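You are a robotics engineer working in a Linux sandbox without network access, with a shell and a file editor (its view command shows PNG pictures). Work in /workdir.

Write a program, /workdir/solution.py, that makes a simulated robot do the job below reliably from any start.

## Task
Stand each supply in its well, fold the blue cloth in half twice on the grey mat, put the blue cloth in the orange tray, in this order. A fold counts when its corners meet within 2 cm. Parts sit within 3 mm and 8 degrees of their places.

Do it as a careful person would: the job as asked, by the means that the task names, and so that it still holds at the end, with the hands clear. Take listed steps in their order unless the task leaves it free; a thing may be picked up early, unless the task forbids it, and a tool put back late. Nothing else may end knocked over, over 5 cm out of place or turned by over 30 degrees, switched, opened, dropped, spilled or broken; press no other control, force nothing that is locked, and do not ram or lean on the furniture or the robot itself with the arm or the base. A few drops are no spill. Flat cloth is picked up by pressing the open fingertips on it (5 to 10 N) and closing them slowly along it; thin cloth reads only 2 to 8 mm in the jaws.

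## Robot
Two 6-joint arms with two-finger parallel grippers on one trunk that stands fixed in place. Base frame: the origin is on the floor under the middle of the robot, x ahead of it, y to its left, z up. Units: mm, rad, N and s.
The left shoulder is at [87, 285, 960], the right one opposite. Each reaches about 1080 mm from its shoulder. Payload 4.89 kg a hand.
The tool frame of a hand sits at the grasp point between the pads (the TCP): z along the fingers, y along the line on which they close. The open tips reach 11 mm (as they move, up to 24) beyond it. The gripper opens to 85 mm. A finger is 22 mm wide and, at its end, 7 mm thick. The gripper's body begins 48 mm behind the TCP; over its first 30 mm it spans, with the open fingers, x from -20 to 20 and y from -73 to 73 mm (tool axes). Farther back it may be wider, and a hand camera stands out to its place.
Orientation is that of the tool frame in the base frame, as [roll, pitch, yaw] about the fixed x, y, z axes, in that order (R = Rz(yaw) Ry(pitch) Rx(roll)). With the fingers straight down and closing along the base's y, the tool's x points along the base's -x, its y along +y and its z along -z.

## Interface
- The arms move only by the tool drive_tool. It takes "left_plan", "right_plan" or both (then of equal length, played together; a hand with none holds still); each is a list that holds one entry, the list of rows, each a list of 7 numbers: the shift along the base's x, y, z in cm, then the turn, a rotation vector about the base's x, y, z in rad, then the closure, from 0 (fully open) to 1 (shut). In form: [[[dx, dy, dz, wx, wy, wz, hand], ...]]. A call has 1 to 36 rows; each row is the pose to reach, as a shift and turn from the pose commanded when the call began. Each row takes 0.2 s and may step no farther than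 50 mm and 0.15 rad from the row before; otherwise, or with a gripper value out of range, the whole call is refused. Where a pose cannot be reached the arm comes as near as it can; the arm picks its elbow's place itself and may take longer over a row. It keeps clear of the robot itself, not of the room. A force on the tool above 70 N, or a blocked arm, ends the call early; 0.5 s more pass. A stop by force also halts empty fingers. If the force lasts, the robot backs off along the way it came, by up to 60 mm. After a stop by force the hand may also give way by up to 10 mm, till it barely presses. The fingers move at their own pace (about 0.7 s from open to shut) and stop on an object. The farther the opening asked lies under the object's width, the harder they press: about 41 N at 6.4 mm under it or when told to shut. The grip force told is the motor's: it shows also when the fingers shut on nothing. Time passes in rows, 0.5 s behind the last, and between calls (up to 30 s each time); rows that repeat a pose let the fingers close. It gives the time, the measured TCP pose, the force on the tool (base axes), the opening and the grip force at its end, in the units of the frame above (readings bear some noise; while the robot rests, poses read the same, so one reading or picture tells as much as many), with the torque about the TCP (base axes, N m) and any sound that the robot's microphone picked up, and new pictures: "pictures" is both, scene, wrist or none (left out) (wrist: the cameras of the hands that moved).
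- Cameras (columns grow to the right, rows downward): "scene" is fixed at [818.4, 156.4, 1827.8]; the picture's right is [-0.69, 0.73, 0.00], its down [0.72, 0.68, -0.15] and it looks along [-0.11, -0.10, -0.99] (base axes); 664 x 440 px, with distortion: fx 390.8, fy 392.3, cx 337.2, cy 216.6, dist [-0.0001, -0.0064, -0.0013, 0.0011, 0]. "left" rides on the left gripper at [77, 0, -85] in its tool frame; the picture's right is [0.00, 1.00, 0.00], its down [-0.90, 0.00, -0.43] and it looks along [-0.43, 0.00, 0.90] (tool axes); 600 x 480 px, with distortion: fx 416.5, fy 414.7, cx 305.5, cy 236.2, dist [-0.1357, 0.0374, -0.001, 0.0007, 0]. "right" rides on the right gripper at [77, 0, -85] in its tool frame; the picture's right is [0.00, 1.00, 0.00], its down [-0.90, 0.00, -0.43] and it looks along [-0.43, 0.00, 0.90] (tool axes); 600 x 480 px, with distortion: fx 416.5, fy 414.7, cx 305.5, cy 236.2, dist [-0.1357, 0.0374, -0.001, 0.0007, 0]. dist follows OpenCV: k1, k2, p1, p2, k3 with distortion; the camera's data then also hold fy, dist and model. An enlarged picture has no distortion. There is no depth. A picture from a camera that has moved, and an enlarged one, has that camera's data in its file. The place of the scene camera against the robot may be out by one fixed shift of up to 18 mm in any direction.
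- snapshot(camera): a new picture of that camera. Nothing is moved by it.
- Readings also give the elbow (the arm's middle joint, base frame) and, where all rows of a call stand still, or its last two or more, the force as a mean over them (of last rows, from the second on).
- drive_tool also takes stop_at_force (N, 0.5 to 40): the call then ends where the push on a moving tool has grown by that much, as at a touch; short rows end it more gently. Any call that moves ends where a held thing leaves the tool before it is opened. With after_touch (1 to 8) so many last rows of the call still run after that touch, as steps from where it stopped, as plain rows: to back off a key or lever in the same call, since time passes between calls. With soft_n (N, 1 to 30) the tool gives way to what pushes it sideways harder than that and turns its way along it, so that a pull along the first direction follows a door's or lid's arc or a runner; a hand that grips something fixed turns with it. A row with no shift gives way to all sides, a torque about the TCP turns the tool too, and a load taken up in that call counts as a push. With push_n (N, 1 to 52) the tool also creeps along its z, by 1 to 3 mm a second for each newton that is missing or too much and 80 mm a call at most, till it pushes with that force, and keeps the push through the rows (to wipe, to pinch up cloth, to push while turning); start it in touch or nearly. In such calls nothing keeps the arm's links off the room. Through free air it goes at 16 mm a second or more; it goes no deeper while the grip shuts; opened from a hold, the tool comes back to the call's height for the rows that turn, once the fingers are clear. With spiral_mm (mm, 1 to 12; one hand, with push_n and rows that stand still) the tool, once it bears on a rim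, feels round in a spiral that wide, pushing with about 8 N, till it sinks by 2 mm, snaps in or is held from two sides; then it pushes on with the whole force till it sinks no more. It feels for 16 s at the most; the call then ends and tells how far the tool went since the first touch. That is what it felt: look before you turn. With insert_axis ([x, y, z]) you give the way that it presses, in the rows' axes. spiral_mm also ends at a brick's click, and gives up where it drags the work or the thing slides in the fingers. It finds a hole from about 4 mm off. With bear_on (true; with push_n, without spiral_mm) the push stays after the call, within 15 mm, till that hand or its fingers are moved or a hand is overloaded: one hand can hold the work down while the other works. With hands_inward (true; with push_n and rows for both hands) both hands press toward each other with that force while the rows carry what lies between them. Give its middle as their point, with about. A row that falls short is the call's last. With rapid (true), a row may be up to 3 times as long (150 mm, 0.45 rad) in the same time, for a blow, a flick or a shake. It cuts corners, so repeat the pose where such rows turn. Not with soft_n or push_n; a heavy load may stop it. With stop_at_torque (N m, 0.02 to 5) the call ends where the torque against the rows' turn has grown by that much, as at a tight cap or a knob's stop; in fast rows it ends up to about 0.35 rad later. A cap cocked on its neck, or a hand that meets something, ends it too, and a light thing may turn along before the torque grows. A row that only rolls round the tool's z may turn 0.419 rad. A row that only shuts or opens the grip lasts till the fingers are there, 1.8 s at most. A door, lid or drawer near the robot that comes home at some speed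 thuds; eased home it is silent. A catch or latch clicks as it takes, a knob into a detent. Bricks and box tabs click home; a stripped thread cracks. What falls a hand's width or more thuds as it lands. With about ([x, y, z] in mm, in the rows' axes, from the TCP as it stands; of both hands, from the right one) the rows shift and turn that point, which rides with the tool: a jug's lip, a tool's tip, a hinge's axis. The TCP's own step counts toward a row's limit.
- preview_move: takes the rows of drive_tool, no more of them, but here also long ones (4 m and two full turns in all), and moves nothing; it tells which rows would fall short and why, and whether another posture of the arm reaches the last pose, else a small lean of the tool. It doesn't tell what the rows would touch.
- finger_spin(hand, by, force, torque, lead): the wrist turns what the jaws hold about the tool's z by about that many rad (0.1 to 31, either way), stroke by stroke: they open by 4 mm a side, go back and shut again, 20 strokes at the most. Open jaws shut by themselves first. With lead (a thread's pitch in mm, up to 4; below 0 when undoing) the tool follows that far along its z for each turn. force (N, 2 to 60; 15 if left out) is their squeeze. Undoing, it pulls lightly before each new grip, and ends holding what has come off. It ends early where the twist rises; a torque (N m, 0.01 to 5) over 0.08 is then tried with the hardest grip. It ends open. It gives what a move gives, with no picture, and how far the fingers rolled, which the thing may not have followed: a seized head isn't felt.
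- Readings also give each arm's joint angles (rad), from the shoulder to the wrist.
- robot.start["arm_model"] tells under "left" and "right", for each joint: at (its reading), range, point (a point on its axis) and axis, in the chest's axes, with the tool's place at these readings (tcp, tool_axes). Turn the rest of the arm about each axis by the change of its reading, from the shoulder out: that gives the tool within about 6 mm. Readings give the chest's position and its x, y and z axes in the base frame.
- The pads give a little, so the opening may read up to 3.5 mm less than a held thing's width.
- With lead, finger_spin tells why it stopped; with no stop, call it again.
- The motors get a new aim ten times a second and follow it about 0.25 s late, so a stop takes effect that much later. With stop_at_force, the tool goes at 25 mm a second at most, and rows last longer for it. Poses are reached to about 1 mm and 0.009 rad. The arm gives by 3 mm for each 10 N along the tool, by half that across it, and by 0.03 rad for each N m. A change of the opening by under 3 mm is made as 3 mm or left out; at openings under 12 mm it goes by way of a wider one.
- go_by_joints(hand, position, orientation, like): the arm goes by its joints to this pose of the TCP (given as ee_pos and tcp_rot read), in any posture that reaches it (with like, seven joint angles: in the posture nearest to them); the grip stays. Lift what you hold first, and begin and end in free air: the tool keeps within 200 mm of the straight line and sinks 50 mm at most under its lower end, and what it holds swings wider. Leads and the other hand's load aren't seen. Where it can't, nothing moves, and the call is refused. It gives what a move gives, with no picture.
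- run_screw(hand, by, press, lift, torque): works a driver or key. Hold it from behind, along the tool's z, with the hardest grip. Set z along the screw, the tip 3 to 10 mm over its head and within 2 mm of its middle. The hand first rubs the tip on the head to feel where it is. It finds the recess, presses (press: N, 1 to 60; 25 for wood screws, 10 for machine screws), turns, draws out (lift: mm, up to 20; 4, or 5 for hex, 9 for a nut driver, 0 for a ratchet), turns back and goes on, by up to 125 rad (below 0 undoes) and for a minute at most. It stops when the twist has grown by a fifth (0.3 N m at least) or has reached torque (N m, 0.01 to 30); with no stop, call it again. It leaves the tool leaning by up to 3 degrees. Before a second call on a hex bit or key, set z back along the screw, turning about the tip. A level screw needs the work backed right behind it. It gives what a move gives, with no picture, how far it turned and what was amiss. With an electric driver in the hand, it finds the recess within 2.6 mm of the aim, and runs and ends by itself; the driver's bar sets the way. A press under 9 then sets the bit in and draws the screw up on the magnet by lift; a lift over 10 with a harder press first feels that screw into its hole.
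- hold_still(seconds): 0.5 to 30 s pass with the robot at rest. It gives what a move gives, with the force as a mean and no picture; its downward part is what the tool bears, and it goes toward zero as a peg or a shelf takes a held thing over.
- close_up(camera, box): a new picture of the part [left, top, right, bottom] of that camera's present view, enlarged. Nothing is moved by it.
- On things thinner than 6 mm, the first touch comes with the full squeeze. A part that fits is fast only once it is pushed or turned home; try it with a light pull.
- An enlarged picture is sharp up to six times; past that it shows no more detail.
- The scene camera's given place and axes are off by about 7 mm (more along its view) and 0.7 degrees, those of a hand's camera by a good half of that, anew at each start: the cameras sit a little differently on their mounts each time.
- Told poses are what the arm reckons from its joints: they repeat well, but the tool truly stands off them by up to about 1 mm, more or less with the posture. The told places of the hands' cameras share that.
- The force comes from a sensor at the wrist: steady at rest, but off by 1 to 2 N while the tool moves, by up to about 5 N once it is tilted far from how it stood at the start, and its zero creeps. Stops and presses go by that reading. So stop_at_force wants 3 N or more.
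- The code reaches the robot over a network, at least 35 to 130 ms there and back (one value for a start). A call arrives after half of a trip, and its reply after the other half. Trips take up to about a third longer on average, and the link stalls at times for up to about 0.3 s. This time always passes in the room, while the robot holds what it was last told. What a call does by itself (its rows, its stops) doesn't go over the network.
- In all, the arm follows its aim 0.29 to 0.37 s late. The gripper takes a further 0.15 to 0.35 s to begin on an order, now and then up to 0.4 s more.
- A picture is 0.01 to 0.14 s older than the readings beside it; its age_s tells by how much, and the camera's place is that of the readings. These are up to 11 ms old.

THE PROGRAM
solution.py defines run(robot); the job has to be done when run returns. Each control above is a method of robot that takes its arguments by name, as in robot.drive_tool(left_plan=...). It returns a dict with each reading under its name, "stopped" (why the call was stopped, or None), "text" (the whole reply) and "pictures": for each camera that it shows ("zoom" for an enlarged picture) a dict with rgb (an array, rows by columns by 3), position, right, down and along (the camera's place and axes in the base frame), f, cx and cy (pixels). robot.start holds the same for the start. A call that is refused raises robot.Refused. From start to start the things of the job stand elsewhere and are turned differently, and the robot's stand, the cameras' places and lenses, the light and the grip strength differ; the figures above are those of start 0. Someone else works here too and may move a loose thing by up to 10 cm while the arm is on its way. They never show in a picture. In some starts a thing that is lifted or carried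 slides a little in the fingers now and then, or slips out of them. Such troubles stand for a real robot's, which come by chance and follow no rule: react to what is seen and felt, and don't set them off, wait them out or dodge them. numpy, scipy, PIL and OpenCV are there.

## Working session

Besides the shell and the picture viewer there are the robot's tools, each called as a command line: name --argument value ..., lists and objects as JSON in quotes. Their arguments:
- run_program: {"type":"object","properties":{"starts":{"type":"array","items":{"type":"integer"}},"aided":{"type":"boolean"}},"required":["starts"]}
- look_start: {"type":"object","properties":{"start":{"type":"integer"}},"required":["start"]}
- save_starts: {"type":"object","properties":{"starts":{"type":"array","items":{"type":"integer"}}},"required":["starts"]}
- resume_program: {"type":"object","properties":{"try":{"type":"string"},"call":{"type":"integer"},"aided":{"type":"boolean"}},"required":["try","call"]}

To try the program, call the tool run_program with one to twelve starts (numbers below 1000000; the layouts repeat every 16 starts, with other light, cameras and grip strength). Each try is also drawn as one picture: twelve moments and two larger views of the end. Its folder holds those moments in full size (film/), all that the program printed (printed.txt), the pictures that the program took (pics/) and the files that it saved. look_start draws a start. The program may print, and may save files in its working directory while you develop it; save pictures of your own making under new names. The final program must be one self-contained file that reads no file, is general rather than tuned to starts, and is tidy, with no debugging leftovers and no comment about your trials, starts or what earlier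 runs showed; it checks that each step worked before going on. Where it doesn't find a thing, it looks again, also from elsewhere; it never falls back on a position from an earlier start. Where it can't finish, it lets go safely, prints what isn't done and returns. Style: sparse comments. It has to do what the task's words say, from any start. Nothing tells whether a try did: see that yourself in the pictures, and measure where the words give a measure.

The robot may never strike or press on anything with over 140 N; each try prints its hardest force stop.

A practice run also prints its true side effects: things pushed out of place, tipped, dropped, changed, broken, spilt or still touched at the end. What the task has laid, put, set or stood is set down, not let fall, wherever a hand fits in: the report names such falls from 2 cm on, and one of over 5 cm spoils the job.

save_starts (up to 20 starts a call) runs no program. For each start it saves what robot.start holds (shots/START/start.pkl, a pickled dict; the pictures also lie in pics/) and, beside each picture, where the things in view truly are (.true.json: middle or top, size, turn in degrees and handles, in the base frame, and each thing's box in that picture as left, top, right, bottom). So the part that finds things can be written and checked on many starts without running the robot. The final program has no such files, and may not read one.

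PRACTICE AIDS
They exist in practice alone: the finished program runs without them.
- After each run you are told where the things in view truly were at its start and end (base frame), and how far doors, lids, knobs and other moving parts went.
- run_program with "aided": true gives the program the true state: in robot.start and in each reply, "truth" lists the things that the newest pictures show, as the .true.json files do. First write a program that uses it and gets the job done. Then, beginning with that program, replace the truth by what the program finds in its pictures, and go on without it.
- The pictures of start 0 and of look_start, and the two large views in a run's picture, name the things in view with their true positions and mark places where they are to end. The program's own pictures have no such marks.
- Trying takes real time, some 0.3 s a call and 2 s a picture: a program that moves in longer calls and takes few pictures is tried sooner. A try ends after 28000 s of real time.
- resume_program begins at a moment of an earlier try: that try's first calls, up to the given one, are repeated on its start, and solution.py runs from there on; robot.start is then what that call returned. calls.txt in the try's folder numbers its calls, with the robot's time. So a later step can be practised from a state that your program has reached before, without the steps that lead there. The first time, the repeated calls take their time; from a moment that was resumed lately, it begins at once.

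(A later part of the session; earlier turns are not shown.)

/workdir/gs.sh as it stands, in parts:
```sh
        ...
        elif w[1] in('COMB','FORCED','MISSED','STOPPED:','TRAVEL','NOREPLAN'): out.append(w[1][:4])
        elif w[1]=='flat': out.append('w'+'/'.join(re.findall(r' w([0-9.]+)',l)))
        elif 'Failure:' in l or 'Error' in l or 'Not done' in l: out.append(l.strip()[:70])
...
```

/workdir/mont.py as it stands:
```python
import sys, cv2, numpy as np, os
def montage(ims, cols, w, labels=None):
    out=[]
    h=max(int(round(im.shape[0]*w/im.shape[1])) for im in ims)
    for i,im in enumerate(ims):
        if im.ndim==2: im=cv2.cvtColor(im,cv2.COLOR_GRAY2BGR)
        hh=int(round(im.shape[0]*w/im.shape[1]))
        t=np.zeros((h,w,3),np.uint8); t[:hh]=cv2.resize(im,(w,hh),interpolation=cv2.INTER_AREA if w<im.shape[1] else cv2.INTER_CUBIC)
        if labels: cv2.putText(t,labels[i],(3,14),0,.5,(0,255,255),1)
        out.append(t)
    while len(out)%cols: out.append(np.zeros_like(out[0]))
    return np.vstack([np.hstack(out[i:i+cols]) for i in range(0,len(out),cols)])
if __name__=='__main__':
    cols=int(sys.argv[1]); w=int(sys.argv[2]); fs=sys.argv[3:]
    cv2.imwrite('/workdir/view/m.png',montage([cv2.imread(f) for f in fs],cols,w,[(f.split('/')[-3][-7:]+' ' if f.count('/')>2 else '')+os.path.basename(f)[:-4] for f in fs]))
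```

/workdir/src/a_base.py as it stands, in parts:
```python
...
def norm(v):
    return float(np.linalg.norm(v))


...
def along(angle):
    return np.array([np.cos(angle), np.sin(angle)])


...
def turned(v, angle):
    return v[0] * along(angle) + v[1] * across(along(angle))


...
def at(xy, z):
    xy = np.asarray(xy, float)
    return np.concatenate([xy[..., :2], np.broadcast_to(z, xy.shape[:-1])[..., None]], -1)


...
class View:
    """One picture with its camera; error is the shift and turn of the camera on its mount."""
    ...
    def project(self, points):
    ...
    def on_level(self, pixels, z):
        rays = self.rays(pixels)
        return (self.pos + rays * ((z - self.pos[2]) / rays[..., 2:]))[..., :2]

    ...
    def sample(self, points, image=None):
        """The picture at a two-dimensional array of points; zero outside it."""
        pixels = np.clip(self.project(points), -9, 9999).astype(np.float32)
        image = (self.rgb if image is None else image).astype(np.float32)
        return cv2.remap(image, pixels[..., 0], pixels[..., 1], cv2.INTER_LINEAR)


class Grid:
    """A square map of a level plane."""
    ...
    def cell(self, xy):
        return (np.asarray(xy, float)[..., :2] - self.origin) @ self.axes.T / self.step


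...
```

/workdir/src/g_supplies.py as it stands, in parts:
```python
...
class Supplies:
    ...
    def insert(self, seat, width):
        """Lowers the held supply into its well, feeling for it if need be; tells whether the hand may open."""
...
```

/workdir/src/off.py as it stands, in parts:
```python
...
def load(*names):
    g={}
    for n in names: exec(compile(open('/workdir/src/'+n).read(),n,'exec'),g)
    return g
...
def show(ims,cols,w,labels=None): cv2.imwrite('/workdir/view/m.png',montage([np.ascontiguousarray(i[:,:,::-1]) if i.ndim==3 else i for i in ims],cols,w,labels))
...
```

```bash
cd /workdir && cat src/off.py && cat > lz.py <<'EOF'
# lz.py W pattern... : rectified views of looks with the true corners
import sys; sys.path.insert(0,'/workdir/src')
from off import *
globals().update(load('a_base.py'))
ims=[];lab=[]
for pat in sys.argv[3:]:
  pat,*sel=pat.split('@')
  for f in sorted(glob.glob('/workdir/runs/'+pat)):
    vs,white,near,z,t,op=pickle.load(open(f,'rb')); c=np.array(t['own_corners'])
    for i,x in enumerate(vs):
        if sel and str(i) not in sel[0]: continue
        v=View(*x); gr=Grid(c.mean(0),200,0.6,-np.pi/2); im=v.sample(at(gr.points,z)); im=np.uint8(np.clip(im*150/np.percentile(im[250:420,250:420,2],50),0,255))
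        for p in c:
            q=gr.cell(v.on_level(v.project(p),z)).astype(int); cv2.circle(im,tuple(map(int,q)),3,(255,0,0),-1)
        ims.append(im[::-1].copy()); lab.append(f.split('start')[1][:-9]+' '+x[1])
show(ims,int(sys.argv[1]),int(sys.argv[2]),lab)
EOF
python3 lz.py 3 560 '045_start63/k026*' '045_start65/k027*' '045_start66/k026*'
```

```text
import sys, json, pickle, glob, os
sys.path.insert(0,'/workdir')
from mont import montage
import numpy as np, cv2
def load(*names):
    g={}
    for n in names: exec(compile(open('/workdir/src/'+n).read(),n,'exec'),g)
    return g
def pic(path):
    path=path.replace('.png','')
    d=json.load(open(path+'.json')); d['rgb']=cv2.imread(path+'.png')[:,:,::-1].copy(); return d
def shot(i): return pickle.load(open(f'/workdir/shots/{i}/start.pkl','rb'))
def truth(i):
    out={}
    for c in ('scene','left','right'):
        for t in json.load(open(f'/workdir/shots/{i}/pics/000_{c}.true.json'))['things']: out[t['name']]=t
    return out
def show(ims,cols,w,labels=None): cv2.imwrite('/workdir/view/m.png',montage([np.ascontiguousarray(i[:,:,::-1]) if i.ndim==3 else i for i in ims],cols,w,labels))
if os.path.exists('/workdir/view/m.png'): os.remove('/workdir/view/m.png')
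```

View /workdir/view/m.png

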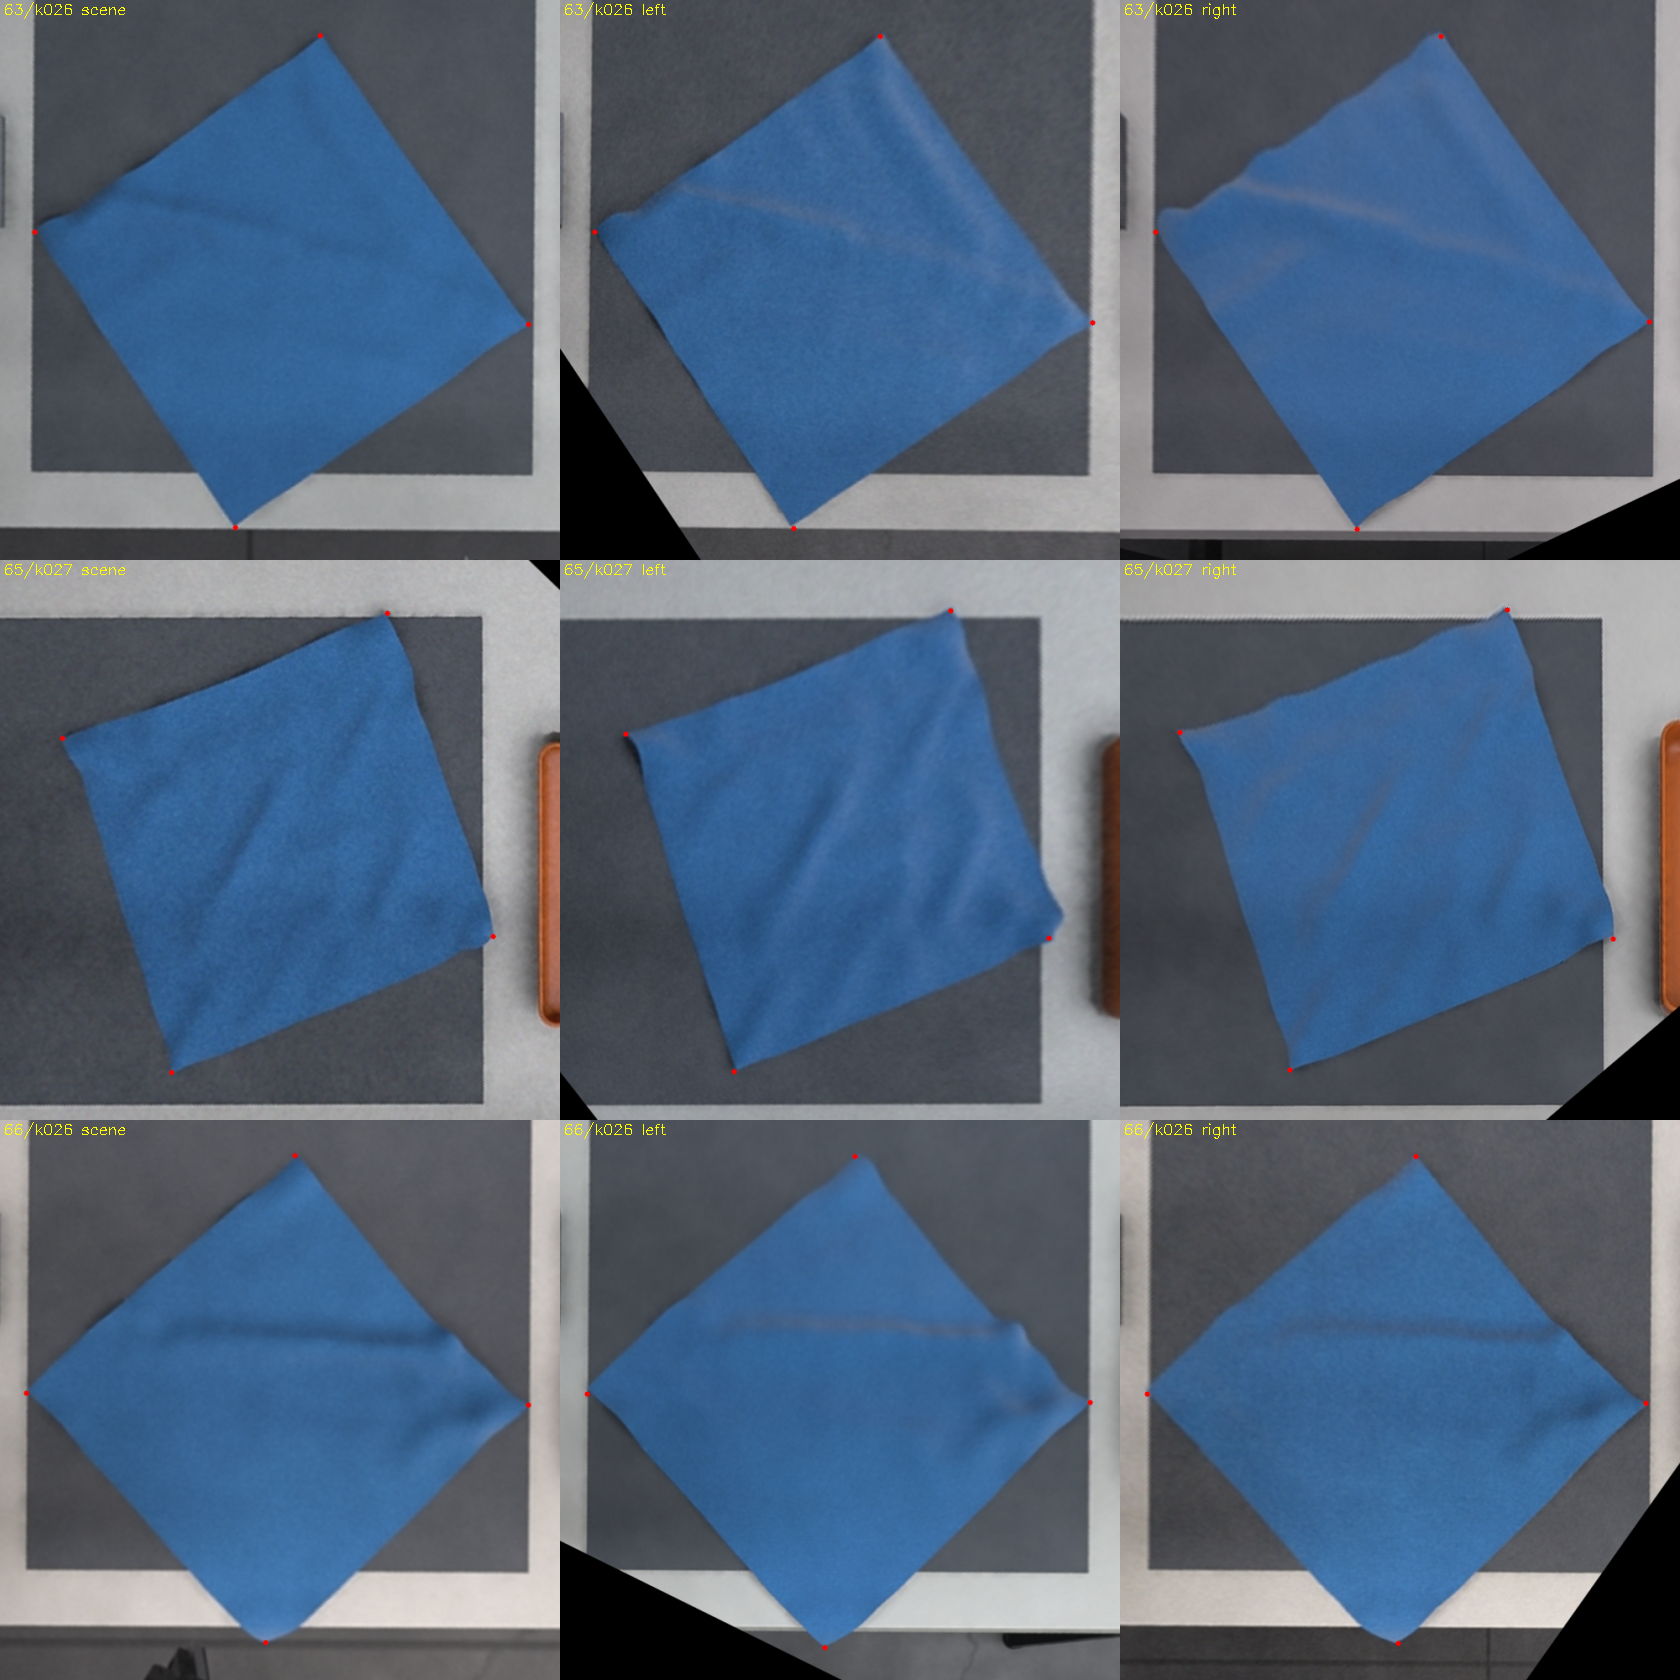

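```bash
cd /workdir && python3 lz.py 3 500 '045_start63/k027*@0' '045_start63/k028*@01' '045_start65/k028*@0' '045_start65/k029*@01' '045_start66/k027*@0' '045_start66/k028*@01'; for s in 63 65 66; do grep -m1 -B6 -A1 "flat pinch" runs/045_start$s/log.txt | cut -c1-260; done
```

```text
[1256] REL edge 122 129 0|126 -121 1|-127 -130 1|-122 122 -18  0.94 gaps 250 253 245 253 359 348
[1259] TRIM [-0.46  -0.294 -2.036 -0.001 -0.004  0.003] [-0.765 -0.415 -2.443  0.003 -0.003  0.006]
[1264] SEEN k27 [711.  50.] [257. 251.] 0.99 835 177 743|837 -73 744|584 -80 744|591 172 725 open 0.94 gaps 250 253 245 253 359 348
[1264] seen overhang [12.057 13.814]
[1264] overhang [16.958 15.746] [585. 172. 584. -74. 836. -74. 832. 177.]
[1269|591.2] at edge: L(596.5 152.9 744.7;-1.69 1.10 -0.26) F(-0.6 -0.1 -2.3) w75.1 R(596.3 -53.8 743.4;-1.57 1.42 -0.00) F(-3.2 -0.7 0.9) w75.1 ('835 177 743|837 -73 744|584 -80 744|591 172 725', 0.94, 752.0)
[1279|600.3] flat pinch: L(596.4 152.8 744.8;-1.69 1.10 -0.26) F(-0.7 -0.3 -2.2) w2.0 R(596.3 -53.6 743.4;-1.57 1.42 0.00) F(-2.7 -0.4 0.7) w2.0 ('835 177 743|837 -73 744|588 -80 753|598 165 743', 0.94, 753.0)
[1291|606.2] laid: L(817.8 156.6 761.4;-1.51 -0.32 -0.24) F(-0.3 -3.2 -0.1) w2.0 R(821.5 -52.7 758.8;-1.57 -0.03 -0.00) F(-0.6 2.6 -0.9) w1.5 ('837 176 743|838 -73 745|829 -79 767|817 169 760', 0.51, 771.0)
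[1281] REL edge 122 -131 4|-121 -115 -15|-126 131 -3|125 115 7  0.95 gaps 244 252 246 246 361 337
[1284] TRIM [-0.283  0.571 -1.714 -0.005  0.    -0.002] [-0.954 -0.256 -1.928 -0.001 -0.01   0.006]
[1290] SEEN k28 [ 712. -152.] [258. 250.] 0.97 834 -281 747|591 -266 728|585 -20 740|836 -35 750 open 0.95 gaps 244 252 246 246 361 337
[1290] seen overhang [10.006 10.935]
[1290] overhang [14.557 13.621] [ 586.  -21.  587. -271.  837. -283.  837.  -38.]
[1297|600.5] at edge: L(594.8 -41.7 744.8;-1.82 1.36 -0.41) F(-0.3 -2.3 4.8) w74.8 R(598.1 -251.7 743.8;-1.62 1.12 -0.06) F(3.0 -0.1 0.2) w75.1 ('834 -281 747|591 -266 728|585 -20 740|836 -35 750', 0.95, 754.0)
[1304|604.4] flat pinch: L(594.8 -41.6 744.7;-1.82 1.36 -0.41) F(-0.2 -2.4 4.4) w2.0 R(598.1 -251.8 743.9;-1.62 1.12 -0.06) F(2.7 -0.1 0.3) w2.0 ('834 -281 747|601 -263 741|587 -19 747|836 -35 750', 0.95, 754.0)
[1324|610.6] laid: L(824.4 -57.7 762.4;-1.63 -0.04 -0.22) F(-0.2 0.6 0.3) w2.0 R(825.8 -262.6 760.3;-1.62 -0.33 0.01) F(-0.9 0.4 0.1) w2.0 ('852 -279 745|823 -274 756|826 -36 771|836 -36 747', 0.5, 772.0)
[1135] REL edge 127 127 0|118 -129 0|-126 -125 -5|-119 126 -15  0.96 gaps 256 251 246 244 356 349
[1138] TRIM [-0.25   0.502 -2.584 -0.005  0.001 -0.006] [-0.248 -0.172 -1.421 -0.001 -0.007  0.005]
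[1144] SEEN k27 [709. -47.] [255. 254.] 0.98 835 77 743|825 -179 743|581 -173 738|589 78 728 open 0.96 gaps 256 251 246 244 356 349
[1144] seen overhang [17.655  9.474]
[1144] overhang [18.532 15.083] [ 582.   84.  584. -168.  824. -179.  840.   76.]
[1151|536.6] at edge: L(598.2 63.7 743.3;-1.61 1.42 -0.04) F(-0.2 -0.9 -2.5) w75.2 R(593.4 -147.6 744.4;-1.48 1.11 0.22) F(-2.7 1.3 -1.5) w74.8 ('835 77 743|825 -179 743|581 -173 738|589 78 728', 0.96, 753.0)
[1167|546.2] flat pinch: L(598.3 63.7 743.5;-1.61 1.42 -0.04) F(-0.4 -0.9 -2.5) w2.0 R(593.8 -148.5 744.3;-1.48 1.11 0.22) F(-2.3 1.4 -1.6) w2.0 ('835 77 743|825 -179 743|581 -168 750|581 74 746', 0.95, 755.0)
[1188|552.2] laid: L(823.9 55.8 759.5;-1.61 -0.02 0.00) F(0.1 -0.4 1.0) w1.6 R(811.2 -157.5 761.3;-1.66 -0.32 0.24) F(-0.2 0.4 1.1) w2.0 ('834 77 743|826 -179 743|814 -178 773|824 65 776', 0.45, 777.0)
```

View /workdir/view/m.png

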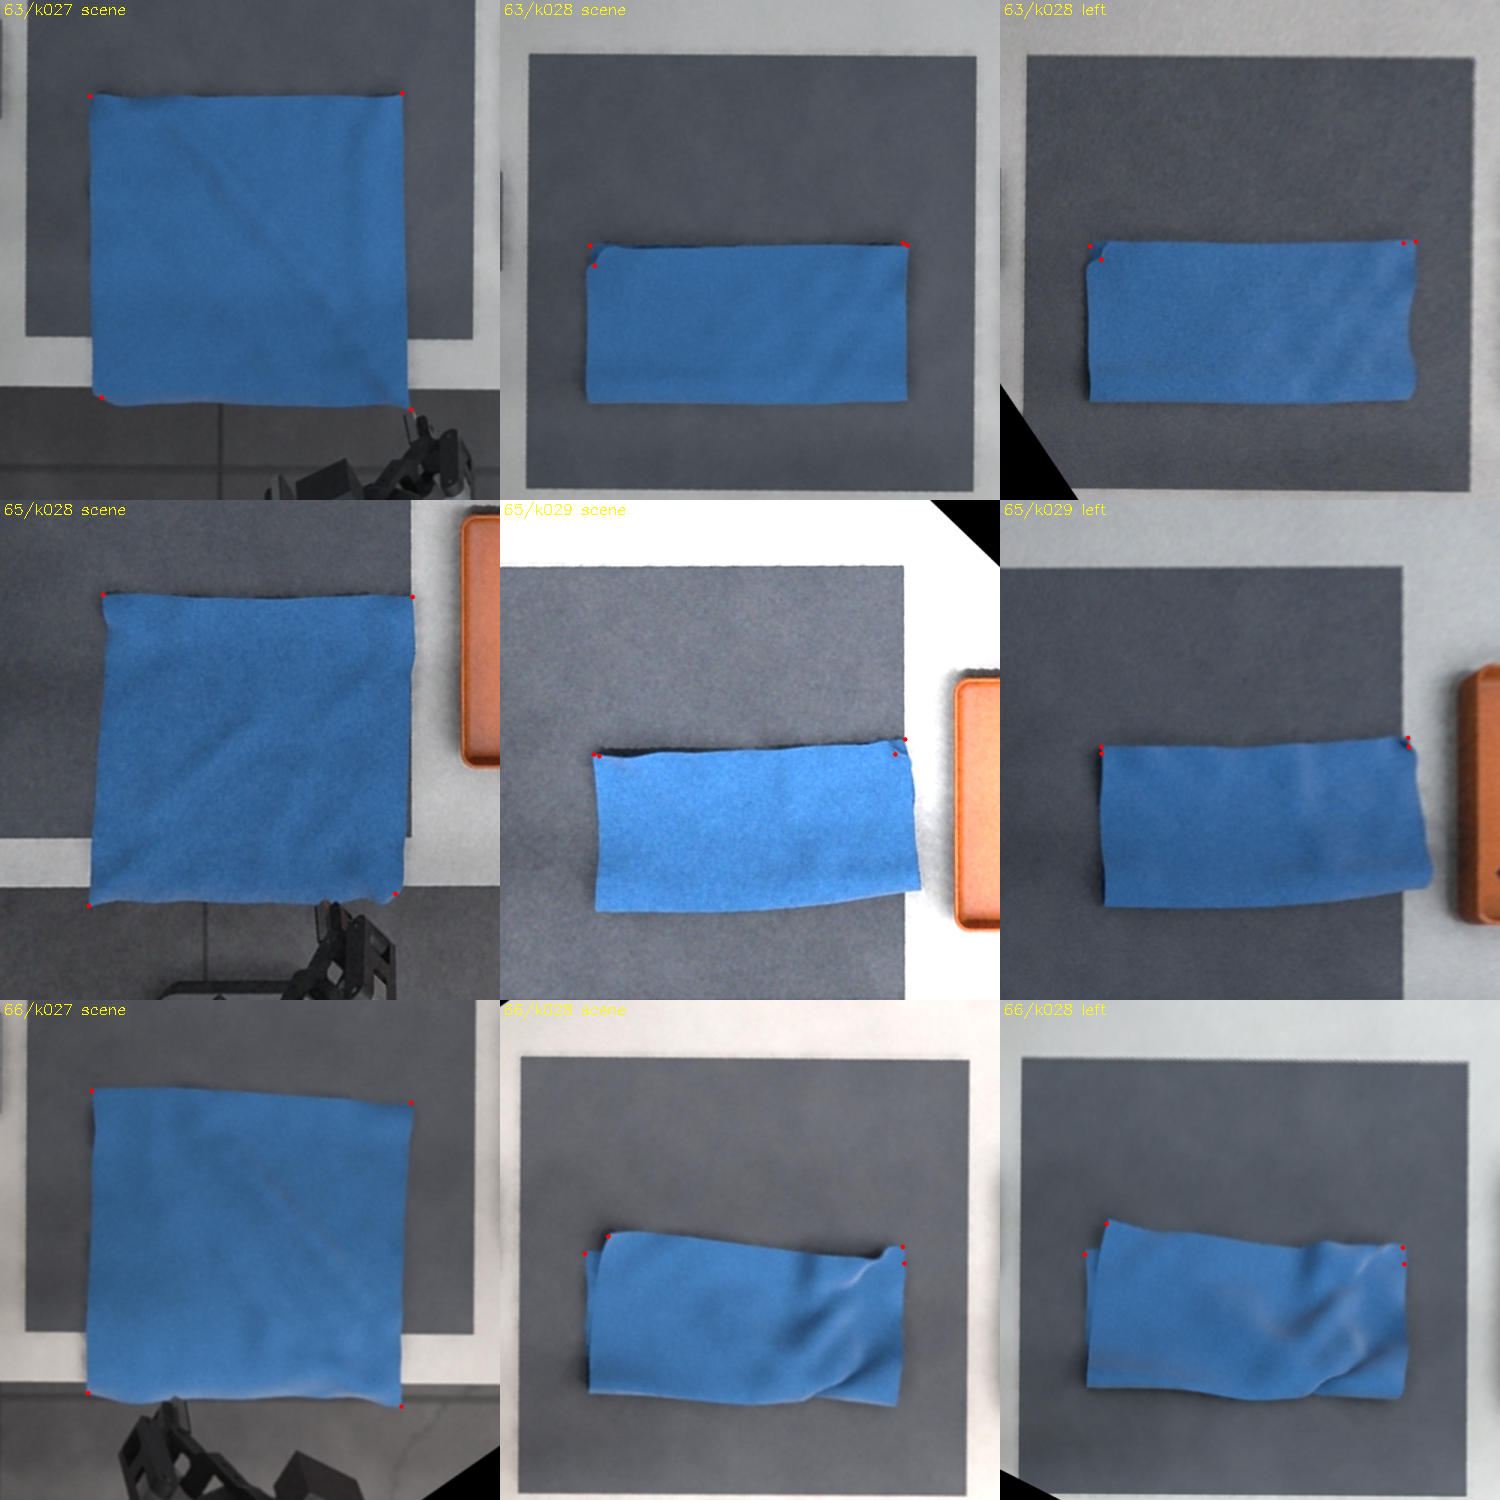

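```bash
cd /workdir && cat > cb.py <<'EOF'
import sys,glob,re,numpy as np
for n in sys.argv[1:]:
  for r in sorted(glob.glob(f'runs/{n}_start*'),key=lambda r:int(re.search(r'start(\d+)',r)[1])):
    L=open(r+'/log.txt').readlines()
    for i,l in enumerate(L):
        if 'flat pinch' in l: break
        if 'COMB' in l:
            b=next(x for x in L[i::-1] if 'SEEN' in x); a=next((x for x in L[i:] if 'SEEN' in x),None)
            if not a: continue
            bl=next(x for x in L[i::-1] if 'blunt' in x); j=L.index(a); al=L[j+1] if 'blunt' in L[j+1] else 'blunt -'
            f=lambda s:s.split('open')[1].replace('gaps','').strip()+' z'+','.join(str(int(z)-743) for z in re.findall(r' (\d{3})(?:\||\sopen)',s))
            g=lambda s:re.sub(r'\.? +',' ',s.split('blunt')[1].split(']')[0].replace('-inf','')).strip()
            print(r[5:].replace('start',''),b.split()[2],f(b),g(bl),'=>',f(a),g(al))
EOF
python3 cb.py 043 044 045
cat > bt.py <<'EOF'
import sys,glob,re,numpy as np
def cs(l):
    m=re.search(r"(-?\d+ -?\d+ \d+\|){3}-?\d+ -?\d+ \d+",l); return np.array([[float(x) for x in c.split()] for c in m[0].split('|')]) if m else None
rows=[]
for n in sys.argv[1:]:
  for r in sorted(glob.glob(f'runs/{n}_start*'),key=lambda r:int(re.search(r'start(\d+)',r)[1])):
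    L=open(r+'/log.txt').readlines(); k=int(re.search(r'start(\d+)',r)[1])
    if k%16==4: continue
    for i,l in enumerate(L):
        if 'flat pinch' not in l or 'at edge' not in L[i-1]: continue
        c0,c1=cs(L[i-1]),cs(l)
        H=[np.array([float(v) for v in re.split('[ ;]',m)]) for m in re.findall(r'[LR]\(([^)]*)\)',l)]
        if len(H)<2 or c0 is None or c1 is None: continue
        near=np.argsort(c0[:,0])[:2]; f=1 if np.linalg.norm(c0[near[0]]-c0[near[1]])>100 else 2
        for c in near:
            w=int(np.argmin([abs(h[1]-c0[c,1]) for h in H])); h=H[w]; s=1-2*w
            rows.append((f,c0[c,2]-743,f"F{f} {n}_{k:<3} c{c} z{c0[c,2]-743:4.0f} depth {h[0]-c0[c,0]:3.0f}>{h[0]-c1[c,0]:3.0f} side {s*(c0[c,1]-h[1]):3.0f}>{s*(c1[c,1]-h[1]):3.0f} lean {h[4]:.2f} {-s*h[5]:.2f}"))
print(len(rows),'\n'+'\n'.join(x[2] for x in sorted(rows) if x[1]<-8))
EOF
python3 bt.py 043 044 045
```

```text
043_2 k2 0.77  216 227 214 235 314 315 z0,0,25,-1 [ 1 6 5 19. => 0.92  251 254 221 249 356 332 z-2,0,8,2 [4 5 4 5.
043_6 k3 0.98  216 256 239 253 320 359 z0,0,-2,-5 [18 3 2 7. => 1.0  252 255 251 253 357 358 z-2,0,0,0 [5 2 3 1.
043_14 k3 0.91  214 249 233 252 323 347 z0,0,1,0 [14 2 1 1. => 0.97  248 252 248 254 355 353 z-2,0,1,0 [5 3 1 3.
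043_15 k2 0.92  237 238 229 234 349 313 z0,0,4,-2 [ 1 4 18 2. => 0.95  253 249 254 236 355 346 z0,-2,4,0 [3 4 4 2.
044_0 k4 0.91  247 186 236 252 352 293 z11,0,4,0 [ -7 -9 -11 -13 -19 -16 -24 11. => 0.94  251 240 249 237 351 340 z3,0,1,-3 [-13 -9 -7 -13 -17 -18 -9 -22.
044_9 k4 0.91  250 222 243 252 341 343 z0,0,1,0 [-10 -11 -11 -11 -21 -24 3 -23. => 0.94  250 247 248 251 345 359 z0,0,1,-2 [ -8 -9 -11 -11 -17 -23 -22 -22.
044_11 k5 0.89  238 240 254 217 347 322 z-2,0,19,0 [-11 -10 -9 3 => 0.94  244 245 251 242 351 343 z0,-2,9,0 [ -6 -14 -10 -13
044_14 k4 0.9  238 210 230 238 348 298 z0,3,0,0 [-12 -9 -11 4 => 0.95  245 247 250 247 353 346 z0,0,3,-2 [-10 -11 -13 -9
044_18 k3 0.84  214 220 204 241 332 286 z0,3,6,0 [-13 13 -10 -8 => 0.91  210 249 246 243 327 342 z0,3,6,-2 [-10 -10 -10 -9
044_18 k5 0.93  213 249 248 244 326 347 z0,1,6,-2 [-10 -10 -10 -12 -20 -17 -21 2. => 0.96  251 252 237 250 355 345 z1,1,8,0 [-10 -10 -11 -12 -19 -12 -21 -22.
044_20 k24 0.79  205 234 225 213 315 303 z17,0,12,0 [-13 -0 4 -13 => 0.9  206 248 233 229 323 323 z16,0,12,3 [-13 4 -14 -13
045_57 k19 0.81  241 213 253 238 342 325 z3,0,19,1 [ -6 3 -11 -10 => 0.96  254 246 254 243 351 353 z4,0,13,-2 [-10 -8 -11 -12
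045_60 k20 0.92  251 251 251 223 356 333 z9,0,18,-2 [ -5 -12 -14 -9 -17 -22 -16 5. => 0.88  250 256 209 244 357 321 z7,-2,6,0 [-10 5 -12 -14 -15 -19 12 -22.
045_60 k21 0.88  250 256 209 244 357 321 z7,-2,6,0 [-10 5 -12 -14 -15 -19 12 -22. => 1.0  251 258 250 250 356 355 z9,-2,4,0 [-11 -8 -12 -13 -21 -21 -23 -23.
045_63 k18 0.79  182 241 176 243 243 332 z0,0,17,1 [ 6 -7 -11 -10 => 0.82  203 241 173 242 266 330 z0,0,14,-2 [-11 -9 -11 -13
045_63 k20 0.82  211 244 181 233 294 318 z0,0,10,-2 [-12 -8 -11 -3 -23 -7 9 23. => 0.74  208 249 130 240 285 290 z0,-2,8,0 -
045_63 k23 0.95  243 234 235 249 356 323 z-2,-1,8,0 [ -7 0 -12 -10 -9 -9 -19 -22. => 0.84  246 251 199 249 340 328 z0,2,7,-2 [-11 -13 -12 -2 -15 -15 -23 24.
045_63 k24 0.84  246 251 199 249 340 328 z0,2,7,-2 [-11 -13 -12 -2 -15 -15 -23 24. => 0.79  225 246 218 242 348 309 z0,2,10,-2 [-11 -12 -13 -5 -17 -22 5 19.
045_66 k22 0.9  248 225 227 241 353 310 z0,1,2,0 [-12 -12 2 -14 => 0.85  242 251 246 209 355 313 z0,1,4,-3 [ -0 -11 -3 -10
045_66 k24 0.99  256 248 246 245 356 347 z0,0,4,-21 [-12 6 -13 -10 -23 -7 -21 -21. => 0.84  237 251 247 220 357 316 z0,1,4,-2 [ 2 -9 -5 -9 -21 -18 -23 15.
045_67 k19 0.89  254 248 254 207 356 322 z0,0,9,0 [-11 -5 -10 -6 -19 8 -22 -18. => 0.95  250 244 252 235 356 336 z0,-2,9,0 [ -9 -8 -7 -10 -17 -19 -16 -16.
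045_69 k24 0.81  157 232 251 228 341 263 z0,8,6,0 [-14 5 -12 -9 => 0.81  162 243 250 232 336 283 z0,10,4,0 [ 6 -5 -12 -11
045_69 k25 0.81  162 243 250 232 336 283 z0,10,4,0 [ 6 -5 -12 -11 => 0.98  255 243 253 245 357 347 z0,0,4,0 [-13 -12 -11 -11
156 
F1 045_59  c0 z -25 depth  16>  1 side  17> 16 lean 1.41 0.19
F1 044_11  c1 z -18 depth  -1> -3 side  20> 15 lean 1.39 0.28
F1 044_13  c3 z -18 depth  14> 10 side  20> 19 lean 1.27 0.00
F1 045_63  c3 z -18 depth   5> -2 side  19> 12 lean 1.10 0.26
F1 043_3   c0 z -17 depth  13> 20 side  22> 21 lean 1.41 -0.04
F1 044_3   c0 z -17 depth   7>  6 side  21> 21 lean 1.42 -0.03
F1 043_6   c0 z -16 depth   7> 12 side  21> 22 lean 1.41 -0.02
F1 043_15  c1 z -15 depth   8> 12 side  12> 12 lean 1.42 -0.02
F1 044_0   c3 z -15 depth  11> 14 side  21> 23 lean 1.42 -0.03
F1 044_13  c0 z -15 depth  10> 10 side  22> 24 lean 1.42 0.01
F1 044_5   c0 z -15 depth   8> 12 side  22> 22 lean 1.42 -0.02
F1 045_65  c1 z -15 depth   7> -3 side  14> 11 lean 1.12 -0.06
F1 045_66  c3 z -15 depth   9> 17 side  14> 10 lean 1.42 0.04
F1 045_67  c0 z -15 depth   9>  7 side  19> 20 lean 1.42 0.04
F1 043_14  c0 z -14 depth  12> 18 side  22> 23 lean 1.42 -0.04
F1 044_18  c0 z -14 depth  11> 16 side  21> 19 lean 1.42 0.01
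F1 045_58  c3 z -14 depth  13> 18 side  15> 14 lean 1.42 0.00
F1 045_60  c1 z -14 depth   4>  0 side  16> 16 lean 1.39 0.32
F1 043_2   c0 z -13 depth  11> 14 side  16> 16 lean 1.42 0.06
F1 043_3   c1 z -13 depth   8>  8 side  17> 17 lean 1.27 0.05
F1 044_18  c3 z -13 depth   9>  6 side  20> 20 lean 1.27 0.00
F1 044_3   c1 z -13 depth   9> 11 side  18> 16 lean 1.26 0.03
F1 045_67  c0 z -13 depth  10> 13 side  20> 21 lean 1.42 0.02
F1 045_67  c1 z -13 depth   3> -5 side  22> 21 lean 1.10 0.23
F1 043_13  c3 z -12 depth  10>  1 side  15> 14 lean 1.24 0.32
F1 044_10  c3 z -12 depth  12> 15 side  18> 17 lean 1.40 0.25
F1 044_16  c1 z -12 depth  10> 12 side  19> 20 lean 1.42 0.04
F1 044_16  c2 z -12 depth   8>  3 side  20> 20 lean 1.43 0.02
F1 045_67  c1 z -12 depth   5>  2 side  20> 20 lean 1.27 -0.01
F1 043_7   c3 z -11 depth  13> 15 side  19> 19 lean 1.43 -0.01
F1 044_11  c0 z -11 depth  12> 12 side  20> 19 lean 1.12 0.02
F1 044_5   c1 z -11 depth  12> 14 side  19> 19 lean 1.42 0.03
F1 043_14  c1 z -10 depth  12> 13 side  19> 20 lean 1.27 0.02
F1 045_61  c3 z -10 depth  18> 16 side  20> 19 lean 1.27 -0.01
F1 043_1   c3 z  -9 depth   7>  4 side  18> 18 lean 1.42 -0.02
F1 043_15  c2 z  -9 depth  11> 12 side  27> 26 lean 1.27 0.01
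F1 043_6   c3 z  -9 depth  15> 15 side  21> 21 lean 1.27 0.01
F1 044_11  c2 z  -9 depth  20> 18 side  14> 16 lean 1.23 -0.36
F1 044_13  c3 z  -9 depth  13> 13 side  24> 23 lean 1.27 -0.03
F2 044_10  c3 z -16 depth   6>  7 side  23> 23 lean 1.39 0.29
F2 044_11  c3 z -15 depth   4> -6 side  16> 11 lean 1.09 0.30
F2 043_15  c0 z -13 depth   4>  2 side  16> 16 lean 1.16 0.59
F2 045_69  c3 z -13 depth   4>  4 side  12> 13 lean 1.28 0.65
F2 044_14  c1 z -12 depth   7> -2 side  22> 21 lean 1.05 0.52
F2 045_64  c3 z -12 depth   6>  9 side  19> 20 lean 1.27 0.66
F2 045_65  c3 z -11 depth  10>  8 side  20> 19 lean 1.33 0.54
F2 044_13  c1 z -10 depth   8> 10 side  22> 21 lean 1.29 0.63
F2 043_14  c2 z  -9 depth  17> 17 side  13> 13 lean 1.25 0.26
F2 043_7   c0 z  -9 depth   8>  9 side  19> 19 lean 1.38 0.34
F2 044_10  c0 z  -9 depth  11> 12 side  21> 21 lean 1.39 0.30
F2 044_13  c1 z  -9 depth   8>  7 side  16> 16 lean 1.03 0.54
F2 044_13  c3 z  -9 depth   6>  6 side  18> 19 lean 1.29 0.62
F2 045_60  c2 z  -9 depth   8>  8 side  20> 20 lean 1.29 0.63
```

```bash
cd /workdir && for s in 13 18; do grep -m1 -B1 -A1 "flat pinch" runs/044_start$s/log.txt | cut -c1-330; done; grep -m1 -B4 -A1 "flat pinch" runs/045_start67/log.txt | cut -c1-300; grep -n "pinch\|lifted\|MOVE" runs/045_start6[2459]/log.txt | grep -v flat | cut -c1-200 | sed 's/runs.045_start//; s/.log.txt//' | awk '{print}' | sed 's/F([^)]*)//g' | cut -c1-150
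```

```text
[384|204.1] at edge: L(598.1 160.0 743.1;-1.58 1.27 -0.00) F(3.2 -0.1 0.3) w75.1 R(597.3 -52.0 743.7;1.56 1.42 -0.02) F(0.6 2.1 1.2) w75.1 ('834 182 743|834 -71 743|581 -68 738|584 180 725', 0.97, 747.0)
[395|208.5] flat pinch: L(597.9 160.0 743.0;-1.58 1.27 -0.00) F(3.3 0.1 0.3) w11.2 R(597.2 -52.0 743.6;1.56 1.42 -0.02) F(0.7 2.3 1.0) w1.6 ('834 182 743|834 -71 743|582 -69 746|588 179 741', 0.96, 750.0)
[419|214.4] laid: L(819.2 158.5 759.3;-1.58 -0.03 0.01) F(-0.4 0.2 -0.1) w10.4 R(826.4 -54.7 760.0;1.55 -0.03 0.00) F(-0.8 0.4 -0.6) w1.6 ('834 182 743|835 -71 743|827 -72 775|816 175 774', 0.48, 775.0)
[569|253.7] at edge: L(598.1 55.1 743.3;-1.57 1.42 -0.01) F(0.9 1.9 -0.2) w75.1 R(597.6 -155.8 742.8;1.58 1.27 0.00) F(-1.1 -0.1 -1.4) w75.1 ('587 76 729|835 76 744|838 -175 751|589 -176 730', 0.98, 751.0)
[579|258.8] flat pinch: L(598.1 55.1 743.4;-1.57 1.42 -0.01) F(0.9 1.9 -0.2) w11.5 R(597.6 -155.8 742.9;1.58 1.27 0.00) F(-1.2 -0.2 -1.2) w1.9 ('582 74 743|835 76 744|838 -175 751|592 -176 745', 0.98, 751.0)
[600|264.7] laid: L(819.2 54.9 759.1;-1.57 -0.03 -0.00) F(-0.5 0.2 -0.2) w1.9 R(825.5 -154.7 759.1;1.57 -0.03 0.00) F(-0.2 -0.2 0.2) w1.9 ('820 72 771|836 75 744|841 -175 751|826 -175 767', 0.51, 771.0)
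[858] SEEN k22 [712.  52.] [256. 251.] 0.99 589 -76 728|593 176 730|831 184 752|840 -65 743 open 0.98 gaps 252 249 252 239 356 345
[858] seen overhang [11.408 10.585]
[858] overhang [15.726 16.186] [585. 173. 585. -77. 839. -70. 835. 181.]
[865|395.6] at edge: L(596.4 153.5 744.8;-1.67 1.11 -0.23) F(-0.6 1.5 -0.9) w75.3 R(597.9 -57.0 743.8;-1.54 1.42 0.04) F(1.3 0.2 -0.9) w75.3 ('589 -76 728|593 176 730|831 184 752|840 -65 743', 0.98, 752.0)
[879|403.5] flat pinch: L(596.4 153.6 744.5;-1.67 1.10 -0.23) F(-0.7 1.3 -0.7) w0.0 R(597.9 -57.0 743.7;-1.54 1.42 0.04) F(1.4 -0.1 -0.8) w2.1 ('591 -77 745|601 175 745|831 184 752|840 -65 743', 0.97, 757.0)
[879] MISSED
62:97:[652] MOVE 2.82 (250.0, 250.0) [array([755., -22.]), array([889., -42.])]
62:98:[695|329.6] pinch: L(773.1 -19.9 749.2;0.18 0.54 0.10)  w2.5 R(889.4 -41.7 743.3;0.13 0.00 0.00)  w2.9 ('861 136 743|839 51 743|913 -38 750|7
62:99:[701|330.7] lifted: L(773.1 -19.6 758.1;0.18 0.53 0.10)  w2.5 R(889.3 -41.7 752.7;0.13 0.00 0.00)  w2.9 ('858 138 743|839 51 743|913 -38 759|7
62:108:[835] MOVE 3.18 (250.0, 250.0) [array([639., -78.]), array([835., -44.])]
62:109:[876|378.1] pinch: R(639.8 -77.4 743.4;0.91 0.01 0.00)  w2.9 L(834.9 -44.8 743.1;-0.67 -0.01 -0.00)  w0.0 ('817 69 743|848 -70 743|624 -98 7
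62:110:[879|379.1] lifted: R(638.2 -78.0 752.7;0.91 0.00 -0.00)  w2.9 L(834.7 -43.8 751.9;-0.67 -0.01 -0.00)  w0.0 stopped in row 2 (left hand): th
62:114:[895] MOVE 3.2 (250.0, 250.0) [array([647., -61.]), array([830., -57.])]
62:115:[928|402.1] pinch: R(660.8 -47.1 744.5;0.92 0.12 0.14)  w4.4 L(827.6 -58.0 743.3;-0.85 -0.01 0.00)  w2.5 ('819 56 743|841 -73 750|638 -106 7
62:116:[931|403.2] lifted: R(660.2 -46.9 754.0;0.92 0.11 0.14)  w4.0 L(827.1 -57.7 752.2;-0.85 -0.01 0.00)  w2.5 ('819 56 743|841 -73 759|639 -107
62:124:[995] MOVE 5.03 (250.0, 250.0) [array([909.,  82.]), array([704.,  65.])]
62:125:[1029|445.0] pinch: R(908.3 85.0 746.1;0.85 0.23 0.27)  w2.9 L(722.8 58.0 745.0;-0.54 0.17 -0.08)  w3.2 ('704 70 770|919 98 763|971 -118 743|7
62:126:[1033|446.1] lifted: R(907.0 83.9 755.2;0.85 0.23 0.27)  w2.5 L(721.5 58.0 753.6;-0.54 0.17 -0.08)  w2.9 ('702 71 779|917 97 772|971 -118 7
64:94:[674] MOVE 1.34 (250.0, 250.0) [array([749.,  -4.]), array([869., -68.])]
64:95:[720|331.6] pinch: L(765.9 -10.2 745.1;-0.33 0.17 -0.05)  w2.3 R(852.7 -66.9 745.2;3.09 -0.17 0.01)  w3.9 ('881 97 758|834 18 743|882 -70 766|74
64:96:[726|332.7] lifted: L(764.4 -10.6 753.7;-0.33 0.17 -0.06)  w2.1 R(852.7 -67.0 754.4;3.09 -0.18 0.01)  w3.7 ('882 97 759|834 18 743|881 -70 77
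64:105:[848] MOVE 1.98 (250.0, 250.0) [array([862.,  -0.]), array([658.,  66.])]
64:106:[909|377.4] pinch: R(862.8 0.5 743.3;0.40 0.00 0.00)  w2.3 L(659.3 65.4 741.0;-1.05 0.01 -0.00)  w0.0 ('880 9 764|798 -35 743|661 -92 741|655
64:107:[913|378.5] lifted: R(863.0 -0.4 752.1;0.40 0.00 -0.00)  w2.3 L(658.2 65.9 750.1;-1.05 0.00 -0.00)  w0.0 stopped in row 2 (left hand): the 
64:111:[934] MOVE 1.06 (250.0, 250.0) [array([831., -50.]), array([666.,  66.])]
64:112:[976|406.4] pinch: R(831.1 -49.9 744.6;2.71 0.00 0.01)  w7.1 L(665.9 66.3 741.7;-1.23 0.00 -0.00)  w5.5 stopped in row 16 (right hand): the he
64:113:[981|407.6] lifted: R(830.9 -50.0 757.8;2.71 0.00 0.01)  w3.7 L(666.0 66.2 755.1;-1.23 0.00 -0.00)  w0.7 ('875 -1 747|791 -43 744|666 -95 
64:117:[1000] MOVE 2.26 (250.0, 250.0) [array([857.,  -6.]), array([659.,  69.])]
64:118:[1033|434.6] pinch: R(857.1 -4.5 743.1;0.49 -0.00 0.01)  w2.8 L(660.7 68.1 741.3;-1.03 0.01 -0.00)  w0.0 ('873 5 766|799 -44 743|666 -95 742|
64:119:[1036|435.8] lifted: R(857.2 -5.6 752.9;0.49 -0.00 0.01)  w2.3 L(659.3 69.0 750.3;-1.03 0.00 0.00)  w0.0 ('873 4 776|804 -45 743|667 -95 74
64:124:[1054] MOVE 1.25 (250.0, 250.0) [array([837., -50.]), array([668.,  69.])]
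64:125:[1104|466.3] pinch: R(837.7 -50.1 743.9;2.53 0.01 0.00)  w8.7 L(667.6 68.7 741.2;1.94 -0.00 -0.00)  w1.6 ('871 -9 751|802 -44 743|678 -100 7
64:126:[1108|467.4] lifted: R(837.0 -50.2 752.4;2.53 0.01 0.00)  w8.5 L(667.2 69.2 750.8;1.94 -0.00 -0.00)  w1.6 ('873 -8 748|799 -46 743|679 -100
65:101:[609] MOVE 3.48 (250.0, 250.0) [array([746., -78.]), array([ 862., -142.])]
65:102:[651|331.8] pinch: L(764.0 -83.7 745.5;-0.27 0.26 -0.08)  w0.0 R(852.7 -142.0 744.1;0.11 -0.09 -0.00)  w3.2 ('835 36 743|850 -62 743|880 -137
65:103:[655|332.9] lifted: L(763.6 -83.1 755.2;-0.27 0.26 -0.07)  w0.0 R(851.8 -142.9 752.9;0.11 -0.10 -0.01)  w3.2 ('835 36 743|850 -62 743|879 -1
65:108:[674] MOVE 0.41 (250.0, 250.0) [array([848.,  10.]), array([779., -45.])]
65:109:[750|358.0] pinch: L(833.1 2.3 747.2;-2.76 -0.16 -0.08)  w8.1 R(799.7 -52.3 749.4;-0.43 0.58 -0.26)  w12.7 ('844 29 777|838 -56 743|873 -168 
65:110:[764|359.8] lifted: L(832.0 3.7 755.3;-2.76 -0.17 -0.07)  w5.2 R(798.8 -53.7 756.9;-0.43 0.58 -0.25)  w5.6 ('847 38 780|838 -56 743|875 -170
65:119:[859] MOVE 3.54 (250.0, 250.0) [array([829., -75.]), array([628., -25.])]
65:120:[888|398.3] pinch: R(829.1 -74.2 744.0;0.50 -0.00 -0.00)  w1.2 L(630.9 -25.1 742.3;-0.78 0.01 -0.00)  w3.6 ('615 -9 768|849 -50 745|837 -171 
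65:121:[891|399.3] lifted: R(829.7 -74.8 753.4;0.50 -0.00 -0.00)  w0.4 L(628.4 -24.9 751.8;-0.78 0.00 0.00)  w3.6 stopped in row 2 (right hand): 
65:125:[909] MOVE 0.37 (250.0, 250.0) [array([ 633., -151.]), array([ 818., -160.])]
65:126:[950|437.0] pinch: L(640.6 -145.7 744.2;-2.41 0.07 0.06)  w9.6 R(803.9 -151.6 746.0;2.69 -0.16 0.08)  w3.2 ('614 -1 763|851 -56 743|832 -166 7
65:127:[956|438.1] lifted: L(640.6 -145.4 753.8;-2.41 0.06 0.06)  w6.8 R(802.8 -152.5 755.5;2.69 -0.16 0.08)  w2.9 ('611 -2 759|851 -56 743|831 -16
65:135:[1036] MOVE 1.31 (250.0, 250.0) [array([829., -12.]), array([689., -65.])]
65:136:[1073|482.5] pinch: L(822.1 -23.0 743.7;-1.84 -0.04 -0.09)  w2.9 R(692.4 -63.4 744.9;-0.42 0.01 0.01)  w8.1 ('717 -75 745|824 1 760|916 -217
65:137:[1078|484.3] lifted: L(823.9 -23.1 753.2;-1.84 -0.04 -0.09)  w2.9 R(690.0 -64.5 753.2;-0.42 -0.01 0.00)  w2.3 ('715 -80 747|826 2 769|916 -
65:146:[1132] MOVE 2.64 (250.0, 250.0) [array([ 641., -177.]), array([ 803., -202.])]
65:148:[1180|524.6] pinch: R(649.0 -171.3 744.8;0.46 0.08 0.04)  w6.0 L(804.3 -204.7 745.7;-1.33 0.07 -0.26)  w8.8 ('646 -164 742|598 -26 740|850 -4 
65:149:[1185|526.4] lifted: R(649.0 -172.2 755.4;0.46 0.08 0.04)  w2.9 L(803.7 -204.6 754.8;-1.33 0.07 -0.26)  w8.8 ('631 -158 741|598 -23 740|850 -4
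69:128:[909] MOVE 3.35 (250.0, 250.0) [array([728.,  65.]), array([861., -18.])]
69:129:[959|471.3] pinch: R(746.0 61.7 747.5;-0.19 0.36 -0.07)  w2.3 L(861.7 -18.0 743.4;-3.13 0.00 -0.00)  w2.7 ('903 151 743|832 57 743|879 -18 757
69:130:[965|472.5] lifted: R(745.5 60.9 756.1;-0.19 0.35 -0.07)  w2.3 L(861.6 -18.4 752.9;-3.13 -0.00 -0.00)  w2.7 ('903 151 743|832 57 743|879 -18 7
```

```bash
cd /workdir && cat > pz.py <<'EOF'
# pz.py NNN... : the look before each missed pinch, with the fingers drawn
import sys,re; sys.path.insert(0,'/workdir/src')
from off import *
globals().update(load('a_base.py'))
ims=[];lab=[];tot=0
for n in sys.argv[1:]:
  for r in sorted(glob.glob(f'/workdir/runs/{n}')):
    L=open(r+'/log.txt').readlines()
    for i,l in enumerate(L):
        if 'flat pinch' in l: break
        if 'SEEN' in l: k=int(l.split()[2][1:])
        if '] pinch' in l:
            H=[np.array([float(v) for v in re.split('[ ;]',m)]) for m in re.findall(r'[LR]\(([^)]*)\)',l)]
            W=[float(w) for w in re.findall(r' w([0-9.]+)',L[i+1])]
            for h,w in zip(H,W):
                tot+=1
                if w>0.8: continue
                vs,white,near,z,t,op=pickle.load(open(f'{r}/k{k:03d}_look.pkl','rb'))
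                for x in vs[:2]:
                    v=View(*x); gr=Grid(h[:2],55,0.3,-np.pi/2); im=np.uint8(np.clip(v.sample(at(gr.points,z))*1.4,0,255))
                    for s in (1,-1):
                        q=[gr.cell(h[:2]+turned([a,s*b],h[3])) for a,b in((-11,24),(11,24),(11,31),(-11,31))]; cv2.polylines(im,[np.int32(q)],True,(255,255,0))
                    for p in t['own_corners']: cv2.circle(im,tuple(map(int,gr.cell(v.on_level(v.project(p),z)))),3,(255,0,0),-1)
                    ims.append(im[::-1].copy()); lab.append(r.split('/')[-1].replace('start','')+f' k{k} lean{h[4:]@along(h[3]):.2f} w{w}')
print(tot,len(ims)//2); show(ims,6,270,lab)
EOF
python3 pz.py '045_*' '044_*' '043_*'
```

```text
190 12
```

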